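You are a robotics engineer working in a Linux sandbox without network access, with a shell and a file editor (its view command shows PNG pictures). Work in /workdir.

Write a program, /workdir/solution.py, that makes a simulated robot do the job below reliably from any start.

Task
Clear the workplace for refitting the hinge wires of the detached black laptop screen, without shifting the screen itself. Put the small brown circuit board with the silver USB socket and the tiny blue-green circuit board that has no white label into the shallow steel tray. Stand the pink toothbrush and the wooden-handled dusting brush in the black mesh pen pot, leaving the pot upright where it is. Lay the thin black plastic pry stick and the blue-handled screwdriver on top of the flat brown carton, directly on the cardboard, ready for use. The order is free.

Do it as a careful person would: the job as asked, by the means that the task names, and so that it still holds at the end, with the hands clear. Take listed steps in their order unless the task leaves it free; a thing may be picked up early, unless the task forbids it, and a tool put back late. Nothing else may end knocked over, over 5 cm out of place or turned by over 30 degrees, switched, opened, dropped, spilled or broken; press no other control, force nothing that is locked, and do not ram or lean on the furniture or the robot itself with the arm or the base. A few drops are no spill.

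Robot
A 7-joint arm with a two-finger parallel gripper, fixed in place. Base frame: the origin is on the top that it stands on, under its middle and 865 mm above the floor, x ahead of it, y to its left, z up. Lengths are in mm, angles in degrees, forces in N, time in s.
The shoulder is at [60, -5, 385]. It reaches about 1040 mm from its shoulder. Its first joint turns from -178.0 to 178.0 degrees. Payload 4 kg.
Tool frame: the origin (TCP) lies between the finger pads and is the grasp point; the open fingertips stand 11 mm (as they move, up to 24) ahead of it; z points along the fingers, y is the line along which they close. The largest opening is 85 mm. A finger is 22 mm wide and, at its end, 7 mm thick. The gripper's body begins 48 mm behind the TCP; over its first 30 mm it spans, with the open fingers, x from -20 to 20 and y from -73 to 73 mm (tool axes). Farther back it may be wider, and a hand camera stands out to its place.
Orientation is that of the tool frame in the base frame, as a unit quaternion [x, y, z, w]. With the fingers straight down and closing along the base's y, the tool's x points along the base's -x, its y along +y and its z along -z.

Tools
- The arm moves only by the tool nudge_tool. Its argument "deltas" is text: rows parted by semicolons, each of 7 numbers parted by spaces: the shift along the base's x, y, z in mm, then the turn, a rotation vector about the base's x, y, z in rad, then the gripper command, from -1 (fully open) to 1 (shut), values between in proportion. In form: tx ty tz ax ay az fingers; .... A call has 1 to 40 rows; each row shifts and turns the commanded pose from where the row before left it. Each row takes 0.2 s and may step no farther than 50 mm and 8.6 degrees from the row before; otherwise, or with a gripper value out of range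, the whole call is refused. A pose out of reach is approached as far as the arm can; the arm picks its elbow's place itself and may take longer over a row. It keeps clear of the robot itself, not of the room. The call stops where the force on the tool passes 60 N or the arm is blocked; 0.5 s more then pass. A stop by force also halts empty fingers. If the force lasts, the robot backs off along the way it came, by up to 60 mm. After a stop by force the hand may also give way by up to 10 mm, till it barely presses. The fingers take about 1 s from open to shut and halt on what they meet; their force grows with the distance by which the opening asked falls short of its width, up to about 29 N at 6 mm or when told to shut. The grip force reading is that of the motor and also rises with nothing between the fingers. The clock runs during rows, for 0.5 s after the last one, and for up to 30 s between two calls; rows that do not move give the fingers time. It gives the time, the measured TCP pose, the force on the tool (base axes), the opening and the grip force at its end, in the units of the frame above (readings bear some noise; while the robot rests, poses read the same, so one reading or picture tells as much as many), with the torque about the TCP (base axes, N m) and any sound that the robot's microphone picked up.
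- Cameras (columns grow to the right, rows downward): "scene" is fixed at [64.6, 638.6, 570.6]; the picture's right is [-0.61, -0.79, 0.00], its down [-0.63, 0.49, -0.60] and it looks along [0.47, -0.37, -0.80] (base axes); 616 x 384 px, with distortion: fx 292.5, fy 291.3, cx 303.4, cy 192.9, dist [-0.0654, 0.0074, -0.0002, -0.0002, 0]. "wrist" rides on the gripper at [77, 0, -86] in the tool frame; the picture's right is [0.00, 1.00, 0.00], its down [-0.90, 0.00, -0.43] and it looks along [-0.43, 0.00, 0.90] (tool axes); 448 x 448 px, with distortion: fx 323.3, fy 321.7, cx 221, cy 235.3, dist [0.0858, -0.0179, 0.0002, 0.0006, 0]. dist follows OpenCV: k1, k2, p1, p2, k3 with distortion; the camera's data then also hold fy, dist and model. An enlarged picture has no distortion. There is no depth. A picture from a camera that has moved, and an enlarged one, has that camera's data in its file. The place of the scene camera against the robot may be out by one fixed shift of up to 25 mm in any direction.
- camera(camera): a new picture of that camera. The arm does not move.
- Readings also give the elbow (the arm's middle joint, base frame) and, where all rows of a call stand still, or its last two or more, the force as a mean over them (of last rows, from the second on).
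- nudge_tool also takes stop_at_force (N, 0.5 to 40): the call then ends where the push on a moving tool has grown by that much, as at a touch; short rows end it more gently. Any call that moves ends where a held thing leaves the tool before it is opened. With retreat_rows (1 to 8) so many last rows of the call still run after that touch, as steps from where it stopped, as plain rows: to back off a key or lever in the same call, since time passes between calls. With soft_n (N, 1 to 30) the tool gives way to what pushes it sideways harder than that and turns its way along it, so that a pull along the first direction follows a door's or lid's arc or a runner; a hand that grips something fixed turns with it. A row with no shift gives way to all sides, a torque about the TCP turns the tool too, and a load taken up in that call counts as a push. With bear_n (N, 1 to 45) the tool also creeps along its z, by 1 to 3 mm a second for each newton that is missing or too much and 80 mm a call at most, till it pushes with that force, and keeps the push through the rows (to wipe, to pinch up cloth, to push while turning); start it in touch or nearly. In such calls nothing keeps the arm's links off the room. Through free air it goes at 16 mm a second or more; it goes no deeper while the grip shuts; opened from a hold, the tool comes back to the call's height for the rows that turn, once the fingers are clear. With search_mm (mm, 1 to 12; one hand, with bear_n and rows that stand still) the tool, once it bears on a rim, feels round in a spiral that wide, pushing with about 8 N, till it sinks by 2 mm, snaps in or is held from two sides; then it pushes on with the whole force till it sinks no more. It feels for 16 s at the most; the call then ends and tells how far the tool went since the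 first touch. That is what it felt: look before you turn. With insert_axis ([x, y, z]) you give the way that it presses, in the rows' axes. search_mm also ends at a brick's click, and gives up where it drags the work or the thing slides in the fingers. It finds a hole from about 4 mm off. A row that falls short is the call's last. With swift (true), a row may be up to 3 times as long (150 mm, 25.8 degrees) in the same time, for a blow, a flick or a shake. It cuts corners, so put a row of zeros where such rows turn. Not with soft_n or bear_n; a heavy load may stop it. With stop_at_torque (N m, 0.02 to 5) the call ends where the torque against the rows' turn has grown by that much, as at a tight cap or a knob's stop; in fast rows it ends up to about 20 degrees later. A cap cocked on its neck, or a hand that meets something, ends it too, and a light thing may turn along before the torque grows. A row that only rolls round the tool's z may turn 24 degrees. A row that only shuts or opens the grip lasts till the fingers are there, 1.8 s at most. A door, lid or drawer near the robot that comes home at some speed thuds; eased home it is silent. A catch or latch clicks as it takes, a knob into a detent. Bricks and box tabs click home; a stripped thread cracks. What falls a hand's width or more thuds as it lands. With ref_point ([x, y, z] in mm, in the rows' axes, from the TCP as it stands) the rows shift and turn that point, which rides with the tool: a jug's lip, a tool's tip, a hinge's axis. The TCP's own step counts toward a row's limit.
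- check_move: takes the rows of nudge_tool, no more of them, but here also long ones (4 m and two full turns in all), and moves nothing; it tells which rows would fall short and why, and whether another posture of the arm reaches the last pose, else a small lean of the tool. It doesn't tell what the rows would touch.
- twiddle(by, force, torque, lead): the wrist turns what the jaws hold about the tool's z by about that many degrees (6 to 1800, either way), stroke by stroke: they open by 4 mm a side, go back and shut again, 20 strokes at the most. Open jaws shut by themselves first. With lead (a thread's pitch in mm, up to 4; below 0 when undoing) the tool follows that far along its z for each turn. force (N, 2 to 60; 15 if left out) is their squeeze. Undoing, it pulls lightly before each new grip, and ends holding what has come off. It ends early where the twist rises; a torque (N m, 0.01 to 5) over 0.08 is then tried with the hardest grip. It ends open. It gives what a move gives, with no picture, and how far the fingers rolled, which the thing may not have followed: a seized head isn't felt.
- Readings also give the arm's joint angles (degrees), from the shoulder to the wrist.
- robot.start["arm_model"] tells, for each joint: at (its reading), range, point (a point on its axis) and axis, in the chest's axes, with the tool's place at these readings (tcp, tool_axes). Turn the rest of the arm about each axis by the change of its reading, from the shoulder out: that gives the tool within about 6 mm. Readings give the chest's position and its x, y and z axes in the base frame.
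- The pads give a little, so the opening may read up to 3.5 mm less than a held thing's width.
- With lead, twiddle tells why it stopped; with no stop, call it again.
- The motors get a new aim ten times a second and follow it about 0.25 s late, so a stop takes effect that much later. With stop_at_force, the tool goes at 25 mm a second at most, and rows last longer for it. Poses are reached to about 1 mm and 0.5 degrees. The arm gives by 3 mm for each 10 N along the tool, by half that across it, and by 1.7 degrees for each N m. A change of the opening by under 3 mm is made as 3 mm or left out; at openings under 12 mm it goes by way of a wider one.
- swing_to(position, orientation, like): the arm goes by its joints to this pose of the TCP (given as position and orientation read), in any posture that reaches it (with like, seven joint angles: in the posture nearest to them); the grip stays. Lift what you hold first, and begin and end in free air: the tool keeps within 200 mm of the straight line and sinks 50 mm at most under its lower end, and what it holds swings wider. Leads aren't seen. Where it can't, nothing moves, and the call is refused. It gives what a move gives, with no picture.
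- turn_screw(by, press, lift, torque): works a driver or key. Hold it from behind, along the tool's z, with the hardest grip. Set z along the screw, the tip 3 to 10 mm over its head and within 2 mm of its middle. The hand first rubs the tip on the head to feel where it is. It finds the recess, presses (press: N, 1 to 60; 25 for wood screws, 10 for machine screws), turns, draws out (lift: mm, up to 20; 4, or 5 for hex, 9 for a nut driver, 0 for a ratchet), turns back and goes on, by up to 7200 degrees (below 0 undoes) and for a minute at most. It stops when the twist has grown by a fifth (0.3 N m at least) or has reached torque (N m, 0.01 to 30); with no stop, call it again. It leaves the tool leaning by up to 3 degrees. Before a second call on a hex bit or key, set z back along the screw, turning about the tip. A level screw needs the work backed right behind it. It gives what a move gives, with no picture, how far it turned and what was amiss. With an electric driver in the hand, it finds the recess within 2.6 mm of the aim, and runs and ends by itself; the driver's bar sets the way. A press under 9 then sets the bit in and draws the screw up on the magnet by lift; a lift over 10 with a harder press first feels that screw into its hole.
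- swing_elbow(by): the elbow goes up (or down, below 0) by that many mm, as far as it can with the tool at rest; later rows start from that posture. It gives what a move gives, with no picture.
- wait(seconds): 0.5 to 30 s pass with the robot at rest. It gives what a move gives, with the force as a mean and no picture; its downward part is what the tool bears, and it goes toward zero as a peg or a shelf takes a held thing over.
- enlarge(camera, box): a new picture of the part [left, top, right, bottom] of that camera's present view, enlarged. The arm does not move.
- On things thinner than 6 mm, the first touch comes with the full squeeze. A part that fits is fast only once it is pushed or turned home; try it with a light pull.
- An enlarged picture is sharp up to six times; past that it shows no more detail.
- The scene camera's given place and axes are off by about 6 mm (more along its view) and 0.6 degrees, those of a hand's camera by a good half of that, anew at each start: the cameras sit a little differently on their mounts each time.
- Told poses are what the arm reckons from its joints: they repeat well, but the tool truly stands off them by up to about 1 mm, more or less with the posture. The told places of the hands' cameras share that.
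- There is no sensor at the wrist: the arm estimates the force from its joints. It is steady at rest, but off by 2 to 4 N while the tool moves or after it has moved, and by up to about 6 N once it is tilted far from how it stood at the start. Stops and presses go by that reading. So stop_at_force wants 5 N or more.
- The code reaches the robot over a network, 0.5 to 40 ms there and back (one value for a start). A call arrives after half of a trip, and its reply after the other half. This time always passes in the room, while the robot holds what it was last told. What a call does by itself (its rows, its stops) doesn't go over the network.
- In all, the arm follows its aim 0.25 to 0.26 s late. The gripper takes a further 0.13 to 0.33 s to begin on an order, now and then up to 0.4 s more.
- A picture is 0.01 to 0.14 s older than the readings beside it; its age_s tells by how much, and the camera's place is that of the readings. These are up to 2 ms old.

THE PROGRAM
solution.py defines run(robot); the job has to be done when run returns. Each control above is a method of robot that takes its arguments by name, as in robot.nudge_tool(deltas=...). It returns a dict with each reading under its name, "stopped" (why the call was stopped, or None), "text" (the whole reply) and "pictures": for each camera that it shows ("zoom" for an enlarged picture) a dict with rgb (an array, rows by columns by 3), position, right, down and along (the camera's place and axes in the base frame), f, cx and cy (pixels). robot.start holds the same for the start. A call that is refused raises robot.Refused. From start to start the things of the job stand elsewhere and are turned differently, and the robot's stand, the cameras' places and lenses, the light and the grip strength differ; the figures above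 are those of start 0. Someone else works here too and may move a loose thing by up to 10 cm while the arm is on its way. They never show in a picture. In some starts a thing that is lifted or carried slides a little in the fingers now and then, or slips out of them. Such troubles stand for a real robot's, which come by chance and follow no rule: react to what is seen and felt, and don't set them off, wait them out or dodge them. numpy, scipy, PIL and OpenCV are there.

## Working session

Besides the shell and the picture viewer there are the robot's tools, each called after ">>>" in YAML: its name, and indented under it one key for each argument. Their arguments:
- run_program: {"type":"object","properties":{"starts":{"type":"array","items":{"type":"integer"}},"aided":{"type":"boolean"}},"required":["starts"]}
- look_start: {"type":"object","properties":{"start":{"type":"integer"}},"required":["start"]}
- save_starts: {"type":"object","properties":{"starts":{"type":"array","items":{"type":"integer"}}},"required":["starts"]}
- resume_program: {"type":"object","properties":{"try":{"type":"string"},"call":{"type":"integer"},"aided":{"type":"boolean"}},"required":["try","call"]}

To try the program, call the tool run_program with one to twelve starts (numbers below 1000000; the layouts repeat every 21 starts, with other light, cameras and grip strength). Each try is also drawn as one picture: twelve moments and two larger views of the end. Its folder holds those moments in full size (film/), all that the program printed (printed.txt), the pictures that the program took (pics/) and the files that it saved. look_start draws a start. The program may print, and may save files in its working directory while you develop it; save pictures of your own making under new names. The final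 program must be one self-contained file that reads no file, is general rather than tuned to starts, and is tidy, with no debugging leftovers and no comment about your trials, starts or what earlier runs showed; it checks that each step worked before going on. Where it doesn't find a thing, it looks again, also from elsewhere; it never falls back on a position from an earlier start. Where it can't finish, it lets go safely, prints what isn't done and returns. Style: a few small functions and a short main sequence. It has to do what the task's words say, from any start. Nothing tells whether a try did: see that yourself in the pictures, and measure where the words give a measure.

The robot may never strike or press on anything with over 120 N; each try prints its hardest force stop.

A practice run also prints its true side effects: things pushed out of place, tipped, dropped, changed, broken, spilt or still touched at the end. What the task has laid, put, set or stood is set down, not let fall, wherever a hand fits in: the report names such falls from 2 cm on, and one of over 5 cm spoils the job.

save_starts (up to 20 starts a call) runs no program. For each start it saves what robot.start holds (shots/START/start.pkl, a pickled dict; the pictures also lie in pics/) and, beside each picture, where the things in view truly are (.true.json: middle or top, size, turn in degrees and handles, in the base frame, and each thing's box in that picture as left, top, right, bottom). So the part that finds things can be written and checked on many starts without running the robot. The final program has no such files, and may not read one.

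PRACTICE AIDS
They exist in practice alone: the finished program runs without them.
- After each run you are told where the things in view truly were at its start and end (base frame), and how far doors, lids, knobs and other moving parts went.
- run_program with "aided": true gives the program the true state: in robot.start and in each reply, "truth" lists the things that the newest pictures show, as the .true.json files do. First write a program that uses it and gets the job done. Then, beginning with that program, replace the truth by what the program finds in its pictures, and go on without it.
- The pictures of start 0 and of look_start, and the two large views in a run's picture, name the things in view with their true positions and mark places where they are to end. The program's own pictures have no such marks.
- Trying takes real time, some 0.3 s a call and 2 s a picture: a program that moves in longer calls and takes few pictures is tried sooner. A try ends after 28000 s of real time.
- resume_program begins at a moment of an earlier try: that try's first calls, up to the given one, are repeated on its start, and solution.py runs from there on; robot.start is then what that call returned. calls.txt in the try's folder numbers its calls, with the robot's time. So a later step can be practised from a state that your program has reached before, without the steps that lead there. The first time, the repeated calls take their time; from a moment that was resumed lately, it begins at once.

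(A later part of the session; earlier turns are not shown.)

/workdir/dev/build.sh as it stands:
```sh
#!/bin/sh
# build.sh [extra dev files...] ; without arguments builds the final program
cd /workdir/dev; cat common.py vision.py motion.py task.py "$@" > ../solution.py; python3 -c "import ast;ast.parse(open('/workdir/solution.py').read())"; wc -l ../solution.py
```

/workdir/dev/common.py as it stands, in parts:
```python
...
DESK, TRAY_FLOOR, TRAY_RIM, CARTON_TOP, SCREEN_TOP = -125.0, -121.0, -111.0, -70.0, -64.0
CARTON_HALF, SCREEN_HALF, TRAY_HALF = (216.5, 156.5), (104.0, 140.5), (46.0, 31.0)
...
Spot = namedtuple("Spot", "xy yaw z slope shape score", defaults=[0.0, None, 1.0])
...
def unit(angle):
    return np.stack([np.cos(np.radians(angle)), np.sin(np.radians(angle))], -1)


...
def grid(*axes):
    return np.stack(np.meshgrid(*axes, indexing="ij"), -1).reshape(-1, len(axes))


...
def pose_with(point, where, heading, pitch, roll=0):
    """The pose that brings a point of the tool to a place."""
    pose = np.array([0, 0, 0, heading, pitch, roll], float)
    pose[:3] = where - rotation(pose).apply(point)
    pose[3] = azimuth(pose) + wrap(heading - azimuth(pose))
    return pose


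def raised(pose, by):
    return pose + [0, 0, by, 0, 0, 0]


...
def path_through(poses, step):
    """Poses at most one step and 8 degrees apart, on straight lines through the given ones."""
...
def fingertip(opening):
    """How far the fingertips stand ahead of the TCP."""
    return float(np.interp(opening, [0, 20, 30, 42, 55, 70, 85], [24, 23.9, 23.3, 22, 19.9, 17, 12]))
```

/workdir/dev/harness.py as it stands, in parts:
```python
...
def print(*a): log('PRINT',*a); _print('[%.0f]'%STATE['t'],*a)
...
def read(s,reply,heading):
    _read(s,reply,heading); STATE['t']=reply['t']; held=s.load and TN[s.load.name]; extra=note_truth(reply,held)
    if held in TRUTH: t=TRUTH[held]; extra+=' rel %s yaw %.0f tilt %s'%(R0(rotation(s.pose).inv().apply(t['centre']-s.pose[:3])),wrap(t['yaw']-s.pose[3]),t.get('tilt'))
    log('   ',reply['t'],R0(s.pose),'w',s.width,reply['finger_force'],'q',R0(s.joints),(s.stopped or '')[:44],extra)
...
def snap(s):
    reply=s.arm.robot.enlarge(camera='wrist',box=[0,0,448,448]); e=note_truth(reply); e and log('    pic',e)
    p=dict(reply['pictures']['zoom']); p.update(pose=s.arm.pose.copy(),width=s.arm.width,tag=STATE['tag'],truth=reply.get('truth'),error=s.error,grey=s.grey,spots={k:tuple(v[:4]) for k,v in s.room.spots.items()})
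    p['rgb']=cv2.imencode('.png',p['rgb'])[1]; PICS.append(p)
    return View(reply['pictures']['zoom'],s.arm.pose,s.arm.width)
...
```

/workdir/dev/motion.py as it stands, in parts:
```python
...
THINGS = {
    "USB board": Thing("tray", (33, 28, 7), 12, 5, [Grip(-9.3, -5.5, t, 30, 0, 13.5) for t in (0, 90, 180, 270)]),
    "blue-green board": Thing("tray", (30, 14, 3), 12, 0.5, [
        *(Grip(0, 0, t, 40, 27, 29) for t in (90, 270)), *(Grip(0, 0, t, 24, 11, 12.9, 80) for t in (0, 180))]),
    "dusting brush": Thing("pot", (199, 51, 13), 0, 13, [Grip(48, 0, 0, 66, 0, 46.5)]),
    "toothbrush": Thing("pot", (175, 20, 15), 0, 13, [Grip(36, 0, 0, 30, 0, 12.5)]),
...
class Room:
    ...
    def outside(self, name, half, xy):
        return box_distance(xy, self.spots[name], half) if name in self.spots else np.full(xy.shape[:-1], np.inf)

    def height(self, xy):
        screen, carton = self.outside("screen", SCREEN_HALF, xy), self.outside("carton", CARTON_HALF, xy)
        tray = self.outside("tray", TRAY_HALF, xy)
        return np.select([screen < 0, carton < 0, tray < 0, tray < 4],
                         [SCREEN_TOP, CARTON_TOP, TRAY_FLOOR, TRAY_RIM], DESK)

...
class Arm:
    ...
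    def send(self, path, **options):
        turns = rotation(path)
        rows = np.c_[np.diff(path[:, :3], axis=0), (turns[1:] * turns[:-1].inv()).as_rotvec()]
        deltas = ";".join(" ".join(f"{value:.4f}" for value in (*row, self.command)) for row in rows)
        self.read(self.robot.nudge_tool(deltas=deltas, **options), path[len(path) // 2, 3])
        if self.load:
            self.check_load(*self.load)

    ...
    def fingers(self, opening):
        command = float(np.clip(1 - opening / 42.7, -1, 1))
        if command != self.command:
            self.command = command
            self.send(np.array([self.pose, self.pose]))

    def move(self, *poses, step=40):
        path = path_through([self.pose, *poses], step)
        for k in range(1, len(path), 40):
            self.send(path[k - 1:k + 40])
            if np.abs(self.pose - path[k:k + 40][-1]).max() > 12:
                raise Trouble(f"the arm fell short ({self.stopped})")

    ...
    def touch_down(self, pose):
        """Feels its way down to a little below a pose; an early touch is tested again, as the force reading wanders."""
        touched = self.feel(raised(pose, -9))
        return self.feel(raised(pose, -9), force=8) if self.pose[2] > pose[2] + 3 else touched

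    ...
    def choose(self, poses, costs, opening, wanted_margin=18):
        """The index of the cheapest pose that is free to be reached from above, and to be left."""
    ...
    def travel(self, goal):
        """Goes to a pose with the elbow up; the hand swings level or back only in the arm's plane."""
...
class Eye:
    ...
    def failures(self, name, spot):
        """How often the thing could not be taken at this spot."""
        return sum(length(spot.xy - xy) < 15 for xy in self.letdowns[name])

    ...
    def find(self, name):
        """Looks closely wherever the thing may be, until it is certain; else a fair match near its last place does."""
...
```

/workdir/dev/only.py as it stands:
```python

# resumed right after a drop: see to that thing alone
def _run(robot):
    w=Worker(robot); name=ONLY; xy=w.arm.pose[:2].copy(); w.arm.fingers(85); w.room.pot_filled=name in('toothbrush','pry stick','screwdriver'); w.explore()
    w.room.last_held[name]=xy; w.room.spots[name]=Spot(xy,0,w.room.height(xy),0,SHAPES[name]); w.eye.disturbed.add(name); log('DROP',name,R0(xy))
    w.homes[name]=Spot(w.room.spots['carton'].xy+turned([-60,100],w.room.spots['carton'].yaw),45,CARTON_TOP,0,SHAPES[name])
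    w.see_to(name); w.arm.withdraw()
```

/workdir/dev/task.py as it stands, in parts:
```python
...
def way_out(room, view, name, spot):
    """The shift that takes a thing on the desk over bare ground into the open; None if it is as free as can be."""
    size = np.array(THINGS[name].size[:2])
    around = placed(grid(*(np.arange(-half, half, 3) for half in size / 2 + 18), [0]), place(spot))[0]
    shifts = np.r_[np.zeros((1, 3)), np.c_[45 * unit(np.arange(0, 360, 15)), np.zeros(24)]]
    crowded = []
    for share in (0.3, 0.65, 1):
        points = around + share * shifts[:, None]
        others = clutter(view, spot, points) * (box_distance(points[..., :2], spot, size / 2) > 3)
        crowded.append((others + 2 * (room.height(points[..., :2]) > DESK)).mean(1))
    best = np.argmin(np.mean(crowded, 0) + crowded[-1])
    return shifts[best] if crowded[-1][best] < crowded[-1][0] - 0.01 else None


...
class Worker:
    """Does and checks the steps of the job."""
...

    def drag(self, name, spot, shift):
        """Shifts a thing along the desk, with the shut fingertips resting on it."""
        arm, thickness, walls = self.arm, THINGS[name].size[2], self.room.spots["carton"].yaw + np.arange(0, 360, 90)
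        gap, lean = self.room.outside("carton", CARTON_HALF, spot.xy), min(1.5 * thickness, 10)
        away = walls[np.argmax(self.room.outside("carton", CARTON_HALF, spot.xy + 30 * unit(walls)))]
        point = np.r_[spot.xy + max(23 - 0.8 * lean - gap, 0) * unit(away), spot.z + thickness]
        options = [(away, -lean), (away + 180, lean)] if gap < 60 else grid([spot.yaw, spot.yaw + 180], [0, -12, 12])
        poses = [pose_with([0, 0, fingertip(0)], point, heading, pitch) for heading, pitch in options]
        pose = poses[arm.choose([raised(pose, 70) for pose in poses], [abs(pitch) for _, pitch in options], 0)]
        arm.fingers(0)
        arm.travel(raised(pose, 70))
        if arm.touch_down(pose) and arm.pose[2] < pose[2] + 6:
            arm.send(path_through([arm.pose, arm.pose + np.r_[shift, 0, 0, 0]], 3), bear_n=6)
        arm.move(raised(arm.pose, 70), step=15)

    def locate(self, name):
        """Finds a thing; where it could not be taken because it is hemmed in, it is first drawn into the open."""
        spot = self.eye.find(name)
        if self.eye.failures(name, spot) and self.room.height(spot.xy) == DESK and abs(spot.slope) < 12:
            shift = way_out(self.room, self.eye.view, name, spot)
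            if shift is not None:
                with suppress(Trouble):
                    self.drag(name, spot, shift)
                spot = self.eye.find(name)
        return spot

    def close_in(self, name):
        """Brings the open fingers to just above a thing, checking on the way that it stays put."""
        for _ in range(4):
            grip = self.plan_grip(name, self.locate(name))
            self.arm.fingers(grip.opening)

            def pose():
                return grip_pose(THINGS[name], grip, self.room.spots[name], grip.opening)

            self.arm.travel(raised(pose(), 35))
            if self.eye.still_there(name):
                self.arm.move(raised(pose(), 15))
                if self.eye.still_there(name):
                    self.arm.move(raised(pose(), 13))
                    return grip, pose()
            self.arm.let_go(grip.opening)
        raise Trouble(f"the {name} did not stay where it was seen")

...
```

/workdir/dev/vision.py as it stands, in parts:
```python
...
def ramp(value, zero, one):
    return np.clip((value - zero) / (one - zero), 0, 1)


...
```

>>> resume_program:
  try: "036_start10"
  call: 265
  aided: true

```text
start 10: the program ran to its end; ended at 684 s after 166 calls; force stops 0; side effects: none; picture: runs/038_start10/film.png
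truly, at the start (base frame, mm): brown USB socket board middle [596.0, 425.0, -61.0], turned 105.0 degrees; screw tray top [165.0, 612.0, -121.0], turned -76.0 degrees; small green circuit board middle [322.0, 479.0, -69.0], turned -132.0 degrees; steel screw tray middle [165.0, 612.0, -118.0], turned -76.0 degrees; pink toothbrush middle [380.0, 373.0, -63.0], turned 89.0 degrees; pen pot middle [263.0, 847.0, -75.0], turned 0.0 degrees; dusting brush middle [427.0, 312.0, -64.0], turned 82.0 degrees; plastic pry stick middle [379.0, 675.0, -123.0], turned 91.0 degrees; flat carton middle [458.0, 398.0, -98.0], turned 0.0 degrees; small cross screwdriver middle [346.0, 672.0, -119.0], turned 94.0 degrees; foam can cap middle [257.0, 326.0, 157.0], turned 84.0 degrees; foam cleaner can middle [257.0, 326.0, 40.0], turned 84.0 degrees; curved tweezers leg middle [441.0, 447.0, -66.0], turned to -0.0 degrees (shut 0.0, open 3.0); rubber bumper middle [328.0, 378.0, -69.0], turned -13.0 degrees; curved tweezers middle [442.0, 447.0, -69.0], turned -30.0 degrees; screen panel middle [602.0, 355.0, -66.0], turned 0.0 degrees
truly, at the end (base frame, mm): brown USB socket board middle [156.0, 633.0, -118.0], turned 104.0 degrees; screw tray top [165.0, 612.0, -121.0], turned -76.0 degrees; small green circuit board middle [171.0, 589.0, -119.0], turned 14.0 degrees; steel screw tray middle [165.0, 612.0, -118.0], turned -76.0 degrees; pink toothbrush middle [244.0, 868.0, -35.0], turned 78.0 degrees; pen pot middle [263.0, 847.0, -75.0], turned 0.0 degrees; dusting brush middle [267.0, 869.0, -36.0], turned 79.0 degrees; plastic pry stick middle [335.0, 449.0, -67.0], turned 60.0 degrees; flat carton middle [459.0, 399.0, -98.0], turned 0.0 degrees; small cross screwdriver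 middle [346.0, 672.0, -119.0], turned 94.0 degrees; foam can cap middle [257.0, 326.0, 157.0], turned 84.0 degrees; foam cleaner can middle [257.0, 326.0, 40.0], turned 84.0 degrees; rubber bumper middle [328.0, 378.0, -69.0], turned -13.0 degrees; steel bracket middle [257.0, 410.0, -69.0], turned 65.0 degrees; curved tweezers leg middle [441.0, 447.0, -66.0], turned to -0.0 degrees (shut 0.0, open 3.0); curved tweezers middle [442.0, 447.0, -69.0], turned -30.0 degrees
truly, parts that move: curved tweezers leg turns from 0 (shut) to 3 (open) degrees: -0 at the start, -0 to -0 on the way, -0 at the end; straight tweezers leg turns from 0 (shut) to 3 (open) degrees: -0 at the start, -0 to -0 on the way, -0 at the end; far hinge arm turns from 0 (shut) to 120 (open) degrees: 0 at the start, 0 to 0 on the way, 0 at the end; near hinge arm turns from 0 (shut) to 120 (open) degrees: 0 at the start, 0 to 0 on the way, 0 at the end
[599] pry stick: the fingers missed the pry stick
```

```bash
cd /workdir; awk '/^plan_grip/{f=1} f' runs/037_start17/log.txt | grep -v '^track\|^search' | cut -c1-230 | head -90
```

```text
plan_grip pry stick (-36.0, 0.0, 0.0, 20.0, 0.0, 6.0, 9.0, 6.0, -16.0)
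    603.0 [668, 124, 45, 50, 5, 0] w 20.1 0.0 q [7, 64, -6, 71, 3, 41, 39]  
    607.1 [631, 136, -62, -48, 6, -16] w 20.1 0.0 q [31, 84, 31, 52, -22, 62, -57]  
still_there pry stick True err [-2.4  1. ] 0.8
    608.1 [629, 138, -81, -47, 6, -16] w 20.1 0.2 q [31, 86, 30, 50, -22, 61, -57]  
still_there pry stick True err [-2.2 -0.3] 0.8
    608.9 [628, 137, -84, -47, 6, -16] w 20.1 0.0 q [31, 86, 30, 50, -23, 61, -57]  
    611.0 [628, 138, -97, -47, 6, -16] w 20.1 0.0 q [30, 88, 30, 49, -23, 61, -58] stopped in row 8: the force on the tool chan 
feel True 8.7 above end
    611.7 [629, 138, -97, -47, 6, -16] w 20.1 0.1 q [30, 88, 30, 49, -23, 60, -58]  
    613.0 [628, 138, -98, -47, 6, -16] w 5.4 18.7 q [30, 88, 30, 49, -23, 60, -57]  
    614.1 [629, 138, -83, -47, 6, -16] w 0.0 15.3 q [31, 86, 30, 50, -22, 61, -57] stopped in row 4: the held thing left the to  rel [37, 3, 46] yaw 1 tilt 92
! pick pry stick Slipped('the pry stick slipped out')
PRINT pry stick: the pry stick slipped out
    615.2 [629, 138, -83, -47, 6, -16] w 11.9 0.1 q [31, 86, 30, 50, -22, 61, -57]  
    616.7 [637, 155, -1, -47, 6, -16] w 11.9 0.0 q [32, 79, 31, 51, -20, 67, -58]  
free_hand  
    618.6 [637, 155, -1, -47, 6, -16] w 84.7 0.1 q [32, 78, 31, 51, -20, 67, -57]  
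    620.2 [637, 155, -1, -47, 6, -16] w 84.7 0.1 q [26, 77, 13, 51, -2, 66, -66]  
    623.2 [540, -72, 299, -8, 25, 0] w 84.7 0.1 q [-16, 17, -9, 115, 6, 23, -5]  
    626.2 [597, 131, 42, 14, 25, 0] w 84.7 0.1 q [15, 55, 3, 111, 10, -11, -10]  
    629.8 [672, 82, 44, -30, 5, 0] w 84.7 0.0 q [14, 63, 10, 73, -8, 40, -34]  
    632.8 [666, 117, 45, 50, 6, 0] w 84.7 0.1 q [1, 64, -15, 73, 15, 41, 31]  
tri 0.85 vs 0.84 z -123 slope 1 pic44
gauge  pry stick flat 0.84 -> 0.84 z -125 slope 0 err [2.9 0.2] 0.5 true z -122.0 tilt 90
find pry stick 0.84 err [2.9 0.2] 0.5
! plan_grip pry stick Trouble('no pose is within reach and clear')
! pick pry stick Trouble('no pose is within reach and clear')
PRINT pry stick: no pose is within reach and clear
    635.3 [666, 116, 45, 49, 6, 0] w 84.7 0.2 q [1, 64, -15, 73, 15, 41, 31]  
    636.8 [662, 111, 130, 49, 6, 0] w 84.7 0.2 q [0, 56, -17, 74, 13, 48, 32]  
free_hand  
    637.5 [662, 111, 130, 49, 6, 0] w 84.7 0.1 q [0, 56, -17, 74, 13, 48, 32]  
    640.4 [540, -71, 298, -8, 25, 0] w 84.7 0.1 q [-11, 17, -3, 115, 1, 23, 0]  
    643.8 [618, 91, 44, 10, 26, 0] w 84.7 0.0 q [9, 55, 1, 109, 3, -10, -3]  
    647.1 [669, 83, 44, -30, 5, 0] w 84.7 0.0 q [17, 63, 15, 73, -15, 41, -29]  
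    651.0 [665, 119, 43, 50, 5, 0] w 84.7 0.0 q [4, 64, -10, 72, 8, 41, 36]  
tri 0.84 vs 0.83 z -126 slope 1 pic48
gauge  pry stick flat 0.85 -> 0.85 z -125 slope 0 err [1.1 0.3] 0.2 true z -122.0 tilt 90
find pry stick 0.85 err [1.1 0.3] 0.2
    654.5 [665, 119, 43, 50, 5, 0] w 0.0 11.6 q [4, 64, -10, 72, 8, 41, 36]  
    656.0 [649, 100, -26, 45, -7, 0] w 0.0 11.6 q [10, 74, -3, 60, 8, 52, 28]  
    661.8 [649, 99, -95, 45, -7, 0] w 0.0 11.2 q [11, 82, -2, 55, 9, 49, 28] stopped in row 27: the force on the tool cha 
feel True 10.2 above end
    665.3 [637, 141, -100, 45, -7, 0] w 0.0 11.6 q [15, 83, -2, 55, 8, 49, 24]   MOVED plastic pry stick [645.0, 97.0, -122.0]->[635.0, 100.0, -123.0] yaw -46.0->-49.0 tilt 0
    666.8 [636, 142, -31, 45, -7, 0] w 0.0 10.7 q [14, 74, -3, 60, 8, 52, 24]  
drag pry stick gap 19 shift [-12, 43] moved [-12, 3]
    668.7 [636, 142, -32, 45, -7, 0] w 84.3 0.0 q [14, 75, -3, 60, 8, 52, 24]  
    671.4 [615, 92, 44, 10, 25, 0] w 84.3 0.1 q [7, 55, -2, 109, -6, -10, 8]  
    674.7 [658, 87, 44, -30, 6, 0] w 84.3 0.0 q [21, 63, 22, 77, -24, 40, -23]  
    675.9 [659, 87, 44, -30, 6, 0] w 84.3 0.0 q [18, 62, 15, 77, -16, 39, -29]  
    679.0 [652, 121, 44, 51, 5, 0] w 84.3 0.0 q [4, 62, -10, 75, 8, 39, 35]  
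tri 0.84 vs 0.80 z -127 slope -1 pic51
gauge  pry stick flat 0.83 -> 0.83 z -127 slope -1 err [-0.6  0.4] -0.4 true z -123.0 tilt 0
find pry stick 0.83 err [-0.6  0.4] -0.4
! plan_grip pry stick Trouble('no pose is within reach and clear')
! pick pry stick Trouble('no pose is within reach and clear')
PRINT pry stick: no pose is within reach and clear
    681.5 [652, 121, 44, 50, 5, 0] w 84.3 0.0 q [4, 62, -10, 76, 8, 39, 35]  
    683.0 [649, 116, 129, 50, 5, 0] w 84.3 0.1 q [3, 54, -11, 76, 8, 47, 36]  
free_hand  
    683.7 [649, 116, 130, 50, 5, 0] w 84.3 0.0 q [3, 54, -11, 76, 8, 47, 36]  
    686.2 [603, 95, 41, 10, 25, 0] w 84.3 0.0 q [8, 55, -3, 111, -9, -12, 11]  
    689.5 [659, 87, 45, -30, 6, 0] w 84.3 0.1 q [22, 63, 24, 77, -27, 41, -21]  
    690.6 [659, 86, 45, -30, 6, 0] w 84.3 0.0 q [19, 62, 18, 77, -20, 40, -26]  
    693.7 [654, 122, 44, 50, 5, 0] w 84.3 0.1 q [6, 62, -6, 76, 4, 38, 38]  
tri 0.83 vs 0.83 z -126 slope 1 pic54
gauge  pry stick flat 0.85 -> 0.85 z -125 slope 0 err [0.4 0.8] -0.3 true z -123.0 tilt 0
find pry stick 0.85 err [0.4 0.8] -0.3
is_done pry stick False
    698.0 [540, -71, 299, -8, 26, 0] w 84.3 0.2 q [-3, 16, 8, 116, -8, 22, 9]  
    700.7 [605, 95, 43, 10, 25, 0] w 84.3 0.1 q [8, 55, -3, 111, -8, -11, 10]  
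    704.0 [660, 86, 45, -29, 6, 0] w 84.3 0.0 q [23, 63, 25, 76, -28, 42, -20]  
    705.0 [660, 86, 45, -29, 6, 0] w 84.3 0.1 q [20, 63, 19, 76, -21, 40, -25]  
    708.2 [653, 120, 44, 50, 5, 0] w 84.3 0.1 q [7, 62, -6, 75, 3, 39, 39]  
tri 0.84 vs 0.82 z -129 slope -1 pic58
gauge  pry stick flat 0.83 -> 0.83 z -125 slope 0 err [0.6 0.6] -0.3 true z -123.0 tilt 0
find pry stick 0.83 err [0.6 0.6] -0.3
    711.5 [654, 120, 44, 50, 5, 0] w 0.0 15.3 q [7, 62, -6, 75, 3, 39, 39]  
    713.0 [641, 105, -27, 45, -8, 0] w 0.0 15.9 q [13, 74, 1, 62, 4, 51, 30]  
    718.9 [641, 106, -97, 45, -7, 0] w 0.0 16.0 q [13, 82, 1, 57, 4, 47, 30] stopped in row 27: the force on the tool cha 
feel True 8.6 above end
    722.6 [663, 142, -100, 45, -7, 0] w 0.0 15.9 q [15, 86, 1, 46, 3, 54, 28]  
    724.1 [662, 144, -33, 45, -7, 0] w 0.0 16.3 q [15, 78, 1, 52, 3, 56, 28]  
drag pry stick gap 13 shift [23, 39] moved [-1, 1]
    726.0 [662, 144, -32, 45, -7, 0] w 85.3 0.1 q [15, 78, 1, 52, 3, 56, 28]  
    728.8 [604, 94, 44, 10, 26, 0] w 85.3 0.0 q [7, 55, -4, 111, -11, -12, 13]  
    732.0 [660, 87, 44, -29, 5, 0] w 85.3 0.2 q [23, 64, 25, 76, -28, 42, -20]  
    733.1 [660, 87, 44, -29, 5, 0] w 85.3 0.1 q [21, 63, 22, 76, -24, 41, -23]  
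    736.2 [653, 121, 45, 50, 5, 0] w 85.3 0.1 q [8, 62, -4, 76, 0, 38, 41]  
```

```bash
cd /workdir; awk '/^plan_grip/{f=1} f' runs/038_start10/log.txt | grep -v '^track\|^search' | cut -c1-230 | head -90
```

```text
plan_grip pry stick (18.0, 0.0, 0.0, 20.0, 0.0, 6.0, 4.5, 18.0, -16.0)
    562.4 [349, 622, 44, 104, 5, 0] w 20.0 0.0 q [56, 73, -20, 51, 19, 55, 31]  
    566.7 [367, 605, -59, 14, 18, -16] w 20.0 0.1 q [78, 90, 19, 32, 4, 64, -63]  
still_there pry stick True err [-1.5  0.1] 0.6
    567.5 [367, 607, -79, 13, 18, -16] w 20.0 0.1 q [78, 93, 19, 29, 4, 64, -64]   MOVED plastic pry stick [356.0, 596.0, -122.0]->[329.0, 584.0, -122.0] yaw 13.0->14.0 tilt 176
still_there pry stick False err [6.7 0.6] -0.7
    569.2 [341, 618, -1, 14, 18, -16] w 20.0 0.1 q [81, 84, 19, 35, 5, 68, -64]  
    570.9 [342, 618, -1, 13, 18, -16] w 84.7 0.2 q [81, 84, 19, 35, 5, 68, -64]  
    574.0 [322, 557, 43, 65, 26, 0] w 84.7 0.0 q [65, 58, 1, 99, 28, -2, -28]  
    577.2 [352, 595, 44, 26, 5, 0] w 84.7 0.1 q [64, 68, -3, 59, 8, 49, -44]  
    580.2 [320, 608, 45, 105, 5, 0] w 84.7 0.2 q [55, 70, -24, 59, 25, 51, 26]  
tri 0.86 vs 0.85 z -126 slope -0 pic43
gauge  pry stick flat 0.79 -> 0.79 z -125 slope 0 err [-2.5 -0.9] -0.8 true z -122.0 tilt 176
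find pry stick 0.79 err [-2.5 -0.9] -0.8
plan_grip pry stick (36.0, 0.0, 0.0, 20.0, 0.0, 6.0, 9.0, 12.0, -16.0)
    583.6 [320, 608, 45, 105, 5, 0] w 19.6 0.0 q [55, 70, -24, 59, 25, 51, 26]  
    585.2 [319, 609, 45, 105, 5, 0] w 19.6 0.0 q [62, 68, -8, 60, 6, 48, 37]  
    589.3 [356, 596, -61, 13, 12, -16] w 19.6 0.0 q [78, 91, 29, 30, -12, 68, -56]  
still_there pry stick True err [-2.4  0. ] -0.1
    590.3 [354, 597, -81, 14, 12, -16] w 19.6 0.1 q [78, 94, 29, 26, -12, 70, -57]  
still_there pry stick True err [ 7.4 -0.2] -0.4
    591.2 [365, 601, -82, 14, 12, -16] w 19.6 0.1 q [76, 97, 29, 18, -11, 74, -58]  
    593.3 [365, 600, -96, 13, 12, -16] w 19.1 0.0 q [75, 98, 29, 17, -11, 74, -58] stopped in row 8: the force on the tool chan 
feel True 8.3 above end
    594.0 [365, 600, -96, 14, 12, -16] w 19.1 0.0 q [75, 98, 29, 17, -11, 73, -58]  
    595.7 [365, 601, -96, 13, 12, -16] w 0.0 18.9 q [75, 98, 29, 18, -11, 73, -58]  
    597.5 [365, 601, -96, 13, 12, -16] w 20.0 0.0 q [75, 98, 29, 17, -11, 73, -58]  
    599.1 [348, 613, -17, 13, 12, -16] w 20.0 0.1 q [78, 89, 28, 26, -10, 75, -57]  
! pick pry stick Trouble('the fingers missed the pry stick')
PRINT pry stick: the fingers missed the pry stick
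    600.3 [348, 613, -17, 13, 12, -16] w 31.9 0.0 q [78, 89, 28, 26, -10, 75, -57]  
    601.9 [331, 626, 64, 13, 12, -16] w 31.9 0.1 q [80, 82, 28, 26, -10, 81, -56]  
free_hand  
    603.7 [331, 626, 63, 13, 12, -16] w 85.1 0.0 q [80, 82, 28, 26, -10, 81, -56]  
    605.0 [331, 627, 64, 13, 12, -16] w 85.1 0.1 q [78, 82, 16, 26, 2, 81, -59]  
    608.0 [434, 376, 298, 46, 26, 0] w 85.1 0.1 q [40, 22, -7, 108, 7, 25, -6]  
    611.1 [323, 557, 42, 65, 26, 0] w 85.1 0.0 q [64, 58, 0, 98, 12, -2, -11]  
    614.3 [353, 592, 44, 25, 6, 0] w 85.1 0.1 q [69, 68, 9, 60, -6, 48, -36]  
    617.5 [321, 608, 44, 105, 5, 0] w 85.1 0.1 q [59, 69, -14, 60, 13, 49, 33]  
tri 0.83 vs 0.83 z -125 slope -1 pic49
gauge  pry stick flat 0.82 -> 0.82 z -125 slope 0 err [-0.8 -0.7] -0.4 true z -122.0 tilt 176
find pry stick 0.82 err [-0.8 -0.7] -0.4
    620.9 [321, 608, 44, 105, 5, 0] w 0.0 19.8 q [59, 69, -14, 60, 13, 49, 33]  
    622.6 [328, 584, -26, 90, -7, 0] w 0.0 20.0 q [64, 81, -7, 42, 11, 64, 19]  
    628.5 [328, 585, -96, 90, -8, 0] w 0.0 19.5 q [65, 90, -6, 33, 11, 64, 19] stopped in row 27: the force on the tool cha 
feel True 8.7 above end
    632.1 [366, 604, -100, 90, -7, 0] w 0.0 19.6 q [64, 102, -6, 5, 10, 79, 24]   MOVED plastic pry stick [329.0, 581.0, -123.0]->[346.0, 582.0, -122.0] yaw 13.0->13.0 tilt 107
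    633.6 [365, 604, -33, 90, -8, 0] w 0.0 20.0 q [64, 90, -6, 22, 10, 76, 22]  
drag pry stick gap 25 shift [39, 22] moved [18, 0]
    635.6 [364, 604, -32, 90, -8, 0] w 84.5 0.0 q [64, 90, -6, 22, 10, 76, 22]  
    638.2 [315, 553, 44, 65, 25, 0] w 84.5 0.1 q [65, 57, 0, 100, 2, -3, -2]  
    641.5 [368, 590, 44, 24, 6, 0] w 84.5 0.1 q [70, 69, 15, 59, -14, 50, -32]  
    644.4 [338, 606, 45, 104, 5, 0] w 84.5 0.1 q [60, 69, -8, 58, 5, 50, 38]  
tri 0.87 vs 0.87 z -126 slope -1 pic52
gauge  pry stick flat 0.83 -> 0.83 z -125 slope 0 err [-2.5 -0.2] -180.0 true z -122.0 tilt 97
find pry stick 0.83 err [-2.5 -0.2] -180.0
plan_grip pry stick (-36.0, 0.0, 180.0, 20.0, 0.0, 6.0, 9.0, 18.0, -16.0)
    647.8 [338, 606, 45, 104, 5, 0] w 20.0 0.1 q [60, 69, -8, 58, 5, 50, 38]  
    652.2 [373, 594, -61, 11, 18, -16] w 20.0 0.1 q [81, 90, 34, 35, -13, 63, -59]  
still_there pry stick True err [-2.7 -0.1] -180.0
    653.2 [372, 594, -80, 11, 18, -16] w 20.0 0.1 q [80, 94, 34, 31, -13, 65, -60]  
still_there pry stick True err [-1.3  0.6] -178.6
    654.3 [374, 595, -82, 13, 18, -16] w 20.0 0.1 q [81, 93, 34, 32, -12, 63, -59]  
    656.3 [374, 596, -96, 13, 18, -16] w 20.0 0.0 q [80, 95, 33, 30, -12, 63, -59] stopped in row 8: the force on the tool chan 
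feel True 8.4 above end
    657.0 [374, 596, -96, 13, 18, -16] w 20.0 0.0 q [80, 95, 34, 30, -12, 63, -59]  
    658.4 [374, 595, -98, 13, 18, -16] w 4.8 24.2 q [80, 95, 34, 30, -12, 62, -59]  
    659.7 [374, 595, -80, 12, 18, -16] w 4.8 24.5 q [81, 93, 34, 32, -12, 63, -59]   rel [-36, 0, 14] yaw -0 tilt 73
    660.6 [373, 595, -55, 12, 18, -16] w 4.8 23.6 q [81, 90, 33, 35, -12, 63, -58]   rel [-35, 0, 14] yaw -0 tilt 73
pick pry stick 
    662.7 [374, 595, -55, 12, 18, -16] w 4.8 23.9 q [74, 88, 6, 34, 19, 64, -68]   rel [-36, 0, 14] yaw -0 tilt 73
    665.0 [343, 478, -21, 60, 18, -16] w 4.8 24.3 q [82, 66, 20, 100, 46, 2, -60]   rel [-36, 0, 15] yaw 0 tilt 73
    667.6 [343, 479, -43, 60, 18, -16] w 4.8 24.4 q [83, 70, 21, 98, 45, 1, -60] stopped in row 10: the force on the tool cha  rel [-36, 0, 15] yaw 0 tilt 73
feel True 6.8 above end
    668.3 [343, 479, -43, 60, 18, -16] w 4.8 24.6 q [83, 70, 21, 98, 45, 1, -60]   rel [-36, 0, 15] yaw 0 tilt 73
    669.4 [343, 478, -42, 60, 18, -16] w 14.7 0.1 q [83, 69, 21, 98, 45, 1, -60]  
    670.9 [318, 470, 37, 60, 18, -16] w 14.7 0.1 q [84, 57, 18, 105, 44, 7, -57]  
lay  
    672.9 [318, 470, 37, 60, 18, -16] w 84.5 0.0 q [84, 57, 18, 105, 45, 7, -57]  
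    674.4 [331, 446, 102, 59, 16, 0] w 84.5 0.0 q [49, 46, -14, 108, 43, 14, -39]  
    677.4 [360, 458, 99, 19, 5, 0] w 84.5 0.0 q [52, 52, -12, 90, 22, 37, -57]  
    680.5 [331, 477, 99, 99, 5, 0] w 84.5 0.0 q [38, 57, -36, 89, 40, 42, 10]  
tri 0.87 vs 0.86 z -72 slope -1 pic57
gauge  pry stick flat 0.84 -> 0.84 z -70 slope 0 err [-0.5  1.2] 179.9 true z -67.0 tilt 97
find pry stick 0.84 err [-0.5  1.2] 179.9
is_done pry stick True
see_to pry stick 
    684.0 [331, 476, 301, 99, 6, 0] w 84.5 0.1 q [34, 42, -47, 78, 29, 67, 18]  
cpu 28.623270399000003
```

```bash
cd /workdir; grep -n " 651\.0 \| 654\.5 " runs/037_start17/calls.txt; grep -n " 617\.5 \| 620\.9 " runs/038_start10/calls.txt; cat > dev/exp_roll.py <<'E'
def _run(robot):
    w=Worker(robot); arm=w.arm; arm.fingers(85); w.eye.grey=np.zeros(3); w.eye.snap()
    def T(n): return TRUTH[n]
    w.room.spots['carton']=Spot(np.array(CARTON_XY),CARTON_YAW,CARTON_TOP)
    walls=CARTON_YAW+np.arange(0,360,90)
    def state():
        t=T('plastic pry stick'); xy=np.array(t['centre'][:2]); return xy,t['yaw'],t.get('tilt'),float(w.room.outside('carton',CARTON_HALF,xy))
    for pitch,minc,back in PLAN:
        xy,yaw,tilt,gap=state(); away=walls[np.argmax(w.room.outside('carton',CARTON_HALF,xy+30*unit(walls)))]
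        point=np.r_[xy+max(minc-gap,-back)*unit(away),DESK+5]
        pose=pose_with([0,0,fingertip(0)],point,away,pitch)
        arm.fingers(0); arm.travel(raised(pose,70)); t=arm.touch_down(pose); z=arm.pose[2]-pose[2]
        arm.send(path_through([arm.pose,arm.pose+np.r_[30*unit(away),0,0,0,0]],3),bear_n=BEAR); z2=arm.pose[2]-pose[2]
        arm.move(raised(arm.pose,70),step=15); w.eye.snap()
        print('pitch',pitch,'minc',minc,'gap %.0f'%gap,'touch',t,'dz %.1f -> %.1f'%(z,z2),'now',state()[1:])
E
cat > dev/cfg.py <<'E'
CARTON_XY,CARTON_YAW=[571.,-78.],-45.
BEAR=5
PLAN=[(0,23,7),(0,23,7)]
E
dev/build.sh harness.py exp_roll.py cfg.py
```

```text
441:441 651.0 s nudge_tool
442:442 651.0 s enlarge
443:443 654.5 s nudge_tool
393:393 617.5 s nudge_tool
394:394 617.5 s enlarge
395:395 620.9 s nudge_tool
1163 ../solution.py
```

>>> resume_program:
  try: "037_start17"
  call: 442
  aided: true

```text
start 17: the program ran to its end; ended at 676 s after 13 calls; force stops 0; side effects: none; picture: runs/039_start17/film.png
truly, at the start (base frame, mm): brown USB socket board middle [704.0, -188.0, -61.0], turned 92.0 degrees; screw tray top [616.0, 285.0, -121.0], turned -63.0 degrees; small green circuit board middle [518.0, 146.0, -69.0], turned -58.0 degrees; steel screw tray middle [616.0, 285.0, -118.0], turned -63.0 degrees; pink toothbrush middle [497.0, -40.0, -63.0], turned 44.0 degrees; pen pot middle [749.0, 378.0, -75.0], turned -45.0 degrees; dusting brush middle [487.0, -116.0, -64.0], turned 37.0 degrees; plastic pry stick middle [710.0, 174.0, -123.0], turned 46.0 degrees; flat carton middle [571.0, -78.0, -98.0], turned -45.0 degrees; small cross screwdriver middle [684.0, 196.0, -119.0], turned 49.0 degrees; foam cleaner can middle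 [377.0, 13.0, 40.0], turned 39.0 degrees; wireless card middle [622.0, 382.0, -124.0], turned -39.0 degrees
truly, at the end (base frame, mm): brown USB socket board middle [625.0, 262.0, -118.0], turned -155.0 degrees; screw tray top [618.0, 285.0, -121.0], turned -64.0 degrees; small green circuit board middle [608.0, 305.0, -119.0], turned -154.0 degrees; steel screw tray middle [618.0, 285.0, -118.0], turned -64.0 degrees; pink toothbrush middle [753.0, 406.0, -35.0], turned 31.0 degrees; pen pot middle [750.0, 378.0, -75.0], turned -45.0 degrees; dusting brush middle [769.0, 389.0, -36.0], turned 32.0 degrees; plastic pry stick middle [661.0, 113.0, -123.0], turned -47.0 degrees; flat carton middle [571.0, -78.0, -98.0], turned -45.0 degrees; small cross screwdriver middle [686.0, 197.0, -119.0], turned 49.0 degrees; straight tweezers middle [736.0, 136.0, -124.0], turned 41.0 degrees; straight tweezers leg middle [733.0, 133.0, -121.0], turned to -0.0 degrees (shut 0.0, open 3.0); small star screwdriver middle [668.0, 220.0, -119.0], turned 43.0 degrees; curved tweezers middle [593.0, -31.0, -69.0], turned -75.0 degrees; curved tweezers leg middle [592.0, -31.0, -66.0], turned to -0.0 degrees (shut 0.0, open 3.0); spare solid state drive middle [707.0, 325.0, -124.0], turned -42.0 degrees
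truly, parts that move: curved tweezers leg turns from 0 (shut) to 3 (open) degrees: -0 at the start, -0 to -0 on the way, -0 at the end; straight tweezers leg turns from 0 (shut) to 3 (open) degrees: -0 at the start, -0 to -0 on the way, -0 at the end
[665] pitch 0 minc 23 gap 21 touch True dz 1.4 -> -4.8 now (-46.0, 0, 25.933549546129257)
[676] pitch 0 minc 23 gap 26 touch True dz 0.0 -> 0.0 now (-47.0, 0, 42.19700551341987)
```

```bash
cd /workdir; grep -n " 708\.2 " runs/037_start17/calls.txt; cat > dev/cfg.py <<'E'
CARTON_XY,CARTON_YAW=[571.,-78.],-45.
BEAR=5
PLAN=[(0,19,7),(0,19,7),(0,19,7),(0,19,7)]
E
dev/build.sh harness.py exp_roll.py cfg.py
```

```text
473:473 708.2 s nudge_tool
474:474 708.2 s enlarge
1163 ../solution.py
```

>>> resume_program:
  try: "037_start17"
  call: 474
  aided: true

```text
start 17: the program ran to its end; ended at 755 s after 23 calls; force stops 0; side effects: none; picture: runs/040_start17/film.png
truly, at the start (base frame, mm): brown USB socket board middle [704.0, -188.0, -61.0], turned 92.0 degrees; screw tray top [616.0, 285.0, -121.0], turned -63.0 degrees; small green circuit board middle [518.0, 146.0, -69.0], turned -58.0 degrees; steel screw tray middle [616.0, 285.0, -118.0], turned -63.0 degrees; pink toothbrush middle [497.0, -40.0, -63.0], turned 44.0 degrees; pen pot middle [749.0, 378.0, -75.0], turned -45.0 degrees; dusting brush middle [487.0, -116.0, -64.0], turned 37.0 degrees; plastic pry stick middle [710.0, 174.0, -123.0], turned 46.0 degrees; flat carton middle [571.0, -78.0, -98.0], turned -45.0 degrees; small cross screwdriver middle [684.0, 196.0, -119.0], turned 49.0 degrees; foam cleaner can middle [377.0, 13.0, 40.0], turned 39.0 degrees; wireless card middle [622.0, 382.0, -124.0], turned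 -39.0 degrees
truly, at the end (base frame, mm): brown USB socket board middle [625.0, 262.0, -118.0], turned -155.0 degrees; screw tray top [618.0, 285.0, -121.0], turned -64.0 degrees; small green circuit board middle [608.0, 305.0, -119.0], turned -154.0 degrees; steel screw tray middle [618.0, 285.0, -118.0], turned -64.0 degrees; pink toothbrush middle [753.0, 406.0, -35.0], turned 31.0 degrees; pen pot middle [750.0, 378.0, -75.0], turned -45.0 degrees; dusting brush middle [769.0, 389.0, -36.0], turned 32.0 degrees; plastic pry stick middle [665.0, 131.0, -123.0], turned -50.0 degrees; flat carton middle [571.0, -78.0, -98.0], turned -45.0 degrees; small cross screwdriver middle [692.0, 203.0, -119.0], turned 50.0 degrees; straight tweezers middle [748.0, 143.0, -124.0], turned 40.0 degrees; straight tweezers leg middle [745.0, 140.0, -121.0], turned to -0.0 degrees (shut 0.0, open 3.0); small star screwdriver middle [673.0, 224.0, -119.0], turned 42.0 degrees; curved tweezers leg middle [592.0, -31.0, -66.0], turned to -0.0 degrees (shut 0.0, open 3.0); spare solid state drive middle [707.0, 325.0, -124.0], turned -42.0 degrees; spare memory module middle [665.0, 354.0, -124.0], turned -45.0 degrees
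truly, parts that move: straight tweezers leg turns from 0 (shut) to 3 (open) degrees: -0 at the start, -0 to -0 on the way, -0 at the end; curved tweezers leg turns from 0 (shut) to 3 (open) degrees: -0 at the start, -0 to -0 on the way, -0 at the end
[722] pitch 0 minc 19 gap 15 touch True dz 0.2 -> -4.7 now (-49.0, 0, 24.51933598375615)
[733] pitch 0 minc 19 gap 25 touch True dz 0.1 -> -0.1 now (-51.0, 0, 40.07568516986021)
[744] pitch 0 minc 19 gap 40 touch True dz 0.2 -> 0.3 now (-51.0, 0, 52.80360723121805)
[755] pitch 0 minc 19 gap 53 touch True dz 0.0 -> -2.4 now (-50.0, 0, 57.753354699523896)
```

```bash
cd /workdir; python3 - <<'E'
p='dev/task.py'; s=open(p).read()
a=s.index("    def drag(self, name, spot, shift):"); b=s.index("    def close_in(self, name):")
new='''    def drag(self, name, spot, shift):
        """Shifts a thing along the desk, with the shut fingertips resting on it."""
        arm, gap = self.arm, self.room.outside("carton", CARTON_HALF, spot.xy)
        point, heading = np.r_[spot.xy, spot.z + THINGS[name].size[2]], spot.yaw
        if gap < 60:  # by the carton, the hand turns its narrow side to the wall
            walls = self.room.spots["carton"].yaw + np.arange(0, 360, 90)
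            heading = walls[np.argmax(self.room.outside("carton", CARTON_HALF, spot.xy + 30 * unit(walls)))]
            point[:2] += max(19 - gap, -5) * unit(heading)
        options = grid([heading, heading + 180], [0, -12, 12])
        poses = [pose_with([0, 0, fingertip(0)], point, *option) for option in options]
        pose = poses[arm.choose([raised(pose, 70) for pose in poses], 3 * abs(options[:, 1]), 0)]
        arm.fingers(0)
        arm.travel(raised(pose, 70))
        if arm.touch_down(pose) and arm.pose[2] < pose[2] + 6:
            arm.send(path_through([arm.pose, arm.pose + np.r_[shift, 0, 0, 0]], 3), bear_n=6)
        arm.move(raised(arm.pose, 70), step=15)

    def locate(self, name):
        """Finds a thing; one that is hemmed in on the desk is first drawn into the open."""
        spot = self.eye.find(name)
        for _ in range(2):
            hemmed = self.eye.failures(name, spot) or self.room.outside("carton", CARTON_HALF, spot.xy) < 30
            flat = self.room.height(spot.xy) == DESK and abs(spot.slope) < 12
            shift = way_out(self.room, self.eye.view, name, spot) if hemmed and flat else None
            if shift is None:
                break
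            with suppress(Trouble):
                self.drag(name, spot, shift)
            spot = self.eye.find(name)
        return spot

'''
s=s[:a]+new+s[b:]
old="""        crowded.append((others + 2 * (room.height(points[..., :2]) > DESK)).mean(1))
"""
new="""        walls = ramp(room.outside("carton", CARTON_HALF, points[..., :2]), 25, 0)
        crowded.append((others + walls + 2 * (room.height(points[..., :2]) > DESK)).mean(1))
"""
assert old in s; s=s.replace(old,new)
open(p,'w').write(s)
E
echo "ONLY='pry stick'" > dev/cfg.py; dev/build.sh harness.py only.py cfg.py
```

```text
1159 ../solution.py
```

>>> resume_program:
  try: "037_start17"
  call: 474
  aided: true

```text
start 17: the program ran to its end; ended at 937 s after 135 calls; force stops 0; side effects: none; picture: runs/041_start17/film.png
truly, at the start (base frame, mm): brown USB socket board middle [704.0, -188.0, -61.0], turned 92.0 degrees; screw tray top [616.0, 285.0, -121.0], turned -63.0 degrees; small green circuit board middle [518.0, 146.0, -69.0], turned -58.0 degrees; steel screw tray middle [616.0, 285.0, -118.0], turned -63.0 degrees; pink toothbrush middle [497.0, -40.0, -63.0], turned 44.0 degrees; pen pot middle [749.0, 378.0, -75.0], turned -45.0 degrees; dusting brush middle [487.0, -116.0, -64.0], turned 37.0 degrees; plastic pry stick middle [710.0, 174.0, -123.0], turned 46.0 degrees; flat carton middle [571.0, -78.0, -98.0], turned -45.0 degrees; small cross screwdriver middle [684.0, 196.0, -119.0], turned 49.0 degrees; foam cleaner can middle [377.0, 13.0, 40.0], turned 39.0 degrees; wireless card middle [622.0, 382.0, -124.0], turned -39.0 degrees
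truly, at the end (base frame, mm): brown USB socket board middle [625.0, 262.0, -118.0], turned -155.0 degrees; screw tray top [618.0, 285.0, -121.0], turned -64.0 degrees; small green circuit board middle [608.0, 305.0, -119.0], turned -154.0 degrees; steel screw tray middle [618.0, 285.0, -118.0], turned -64.0 degrees; pink toothbrush middle [753.0, 406.0, -35.0], turned 31.0 degrees; pen pot middle [750.0, 378.0, -75.0], turned -45.0 degrees; dusting brush middle [769.0, 389.0, -36.0], turned 32.0 degrees; plastic pry stick middle [516.0, 46.0, -68.0], turned 15.0 degrees; flat carton middle [571.0, -78.0, -98.0], turned -45.0 degrees; small cross screwdriver middle [690.0, 202.0, -119.0], turned 45.0 degrees; foam can cap middle [377.0, 13.0, 157.0], turned 39.0 degrees; foam cleaner can middle [377.0, 13.0, 40.0], turned 39.0 degrees; rubber bumper middle [463.0, 0.0, -69.0], turned -58.0 degrees; steel bracket middle [436.0, 73.0, -69.0], turned 20.0 degrees; curved tweezers leg middle [592.0, -31.0, -66.0], turned to -0.0 degrees (shut 0.0, open 3.0); curved tweezers middle [593.0, -31.0, -69.0], turned -75.0 degrees
truly, parts that move: straight tweezers leg turns from 0 (shut) to 3 (open) degrees: -0 at the start, -0 to -0 on the way, -0 at the end; curved tweezers leg turns from 0 (shut) to 3 (open) degrees: -0 at the start, -0 to -0 on the way, -0 at the end; near hinge arm turns from 0 (shut) to 120 (open) degrees: 0 at the start, 0 to 0 on the way, 0 at the end; far hinge arm turns from 0 (shut) to 120 (open) degrees: 0 at the start, 0 to 0 on the way, 0 at the end
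```

>>> resume_program:
  try: "036_start10"
  call: 265
  aided: true

```text
start 10: the program ran to its end; ended at 1116 s after 455 calls; force stops 0; side effects: none; picture: runs/042_start10/film.png
truly, at the start (base frame, mm): brown USB socket board middle [596.0, 425.0, -61.0], turned 105.0 degrees; screw tray top [165.0, 612.0, -121.0], turned -76.0 degrees; small green circuit board middle [322.0, 479.0, -69.0], turned -132.0 degrees; steel screw tray middle [165.0, 612.0, -118.0], turned -76.0 degrees; pink toothbrush middle [380.0, 373.0, -63.0], turned 89.0 degrees; pen pot middle [263.0, 847.0, -75.0], turned 0.0 degrees; dusting brush middle [427.0, 312.0, -64.0], turned 82.0 degrees; plastic pry stick middle [379.0, 675.0, -123.0], turned 91.0 degrees; flat carton middle [458.0, 398.0, -98.0], turned 0.0 degrees; small cross screwdriver middle [346.0, 672.0, -119.0], turned 94.0 degrees; foam can cap middle [257.0, 326.0, 157.0], turned 84.0 degrees; foam cleaner can middle [257.0, 326.0, 40.0], turned 84.0 degrees; curved tweezers leg middle [441.0, 447.0, -66.0], turned to -0.0 degrees (shut 0.0, open 3.0); rubber bumper middle [328.0, 378.0, -69.0], turned -13.0 degrees; curved tweezers middle [442.0, 447.0, -69.0], turned -30.0 degrees; screen panel middle [602.0, 355.0, -66.0], turned 0.0 degrees
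truly, at the end (base frame, mm): brown USB socket board middle [156.0, 633.0, -118.0], turned 104.0 degrees; screw tray top [165.0, 612.0, -121.0], turned -76.0 degrees; small green circuit board middle [171.0, 589.0, -119.0], turned 14.0 degrees; steel screw tray middle [165.0, 612.0, -118.0], turned -76.0 degrees; pink toothbrush middle [244.0, 868.0, -35.0], turned 78.0 degrees; pen pot middle [263.0, 847.0, -75.0], turned 0.0 degrees; dusting brush middle [267.0, 869.0, -36.0], turned 79.0 degrees; plastic pry stick middle [333.0, 445.0, -67.0], turned 60.0 degrees; flat carton middle [459.0, 399.0, -98.0], turned 0.0 degrees; small cross screwdriver middle [346.0, 673.0, -119.0], turned 95.0 degrees; foam can cap middle [257.0, 326.0, 157.0], turned 84.0 degrees; foam cleaner can middle [257.0, 326.0, 40.0], turned 84.0 degrees; rubber bumper middle [328.0, 378.0, -69.0], turned -13.0 degrees; steel bracket middle [257.0, 410.0, -69.0], turned 65.0 degrees; curved tweezers leg middle [441.0, 447.0, -66.0], turned to -0.0 degrees (shut 0.0, open 3.0); curved tweezers middle [442.0, 447.0, -69.0], turned -30.0 degrees
truly, parts that move: curved tweezers leg turns from 0 (shut) to 3 (open) degrees: -0 at the start, -0 to -0 on the way, -0 at the end; straight tweezers leg turns from 0 (shut) to 3 (open) degrees: -0 at the start, -0 to -0 on the way, -0 at the end; far hinge arm turns from 0 (shut) to 120 (open) degrees: 0 at the start, 0 to 0 on the way, 0 at the end; near hinge arm turns from 0 (shut) to 120 (open) degrees: 0 at the start, 0 to 0 on the way, 0 at the end; far hinge outer screw turns from 0 (shut) to 720 (open) degrees: 0 at the start, 0 to 0 on the way, 0 at the end; far hinge inner screw turns from 0 (shut) to 720 (open) degrees: 0 at the start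, 0 to 0 on the way, 0 at the end
[703] pry stick: there is no room for the fingers beside the pry stick
[721] pry stick: there is no room for the fingers beside the pry stick
[740] pry stick: there is no room for the fingers beside the pry stick
```

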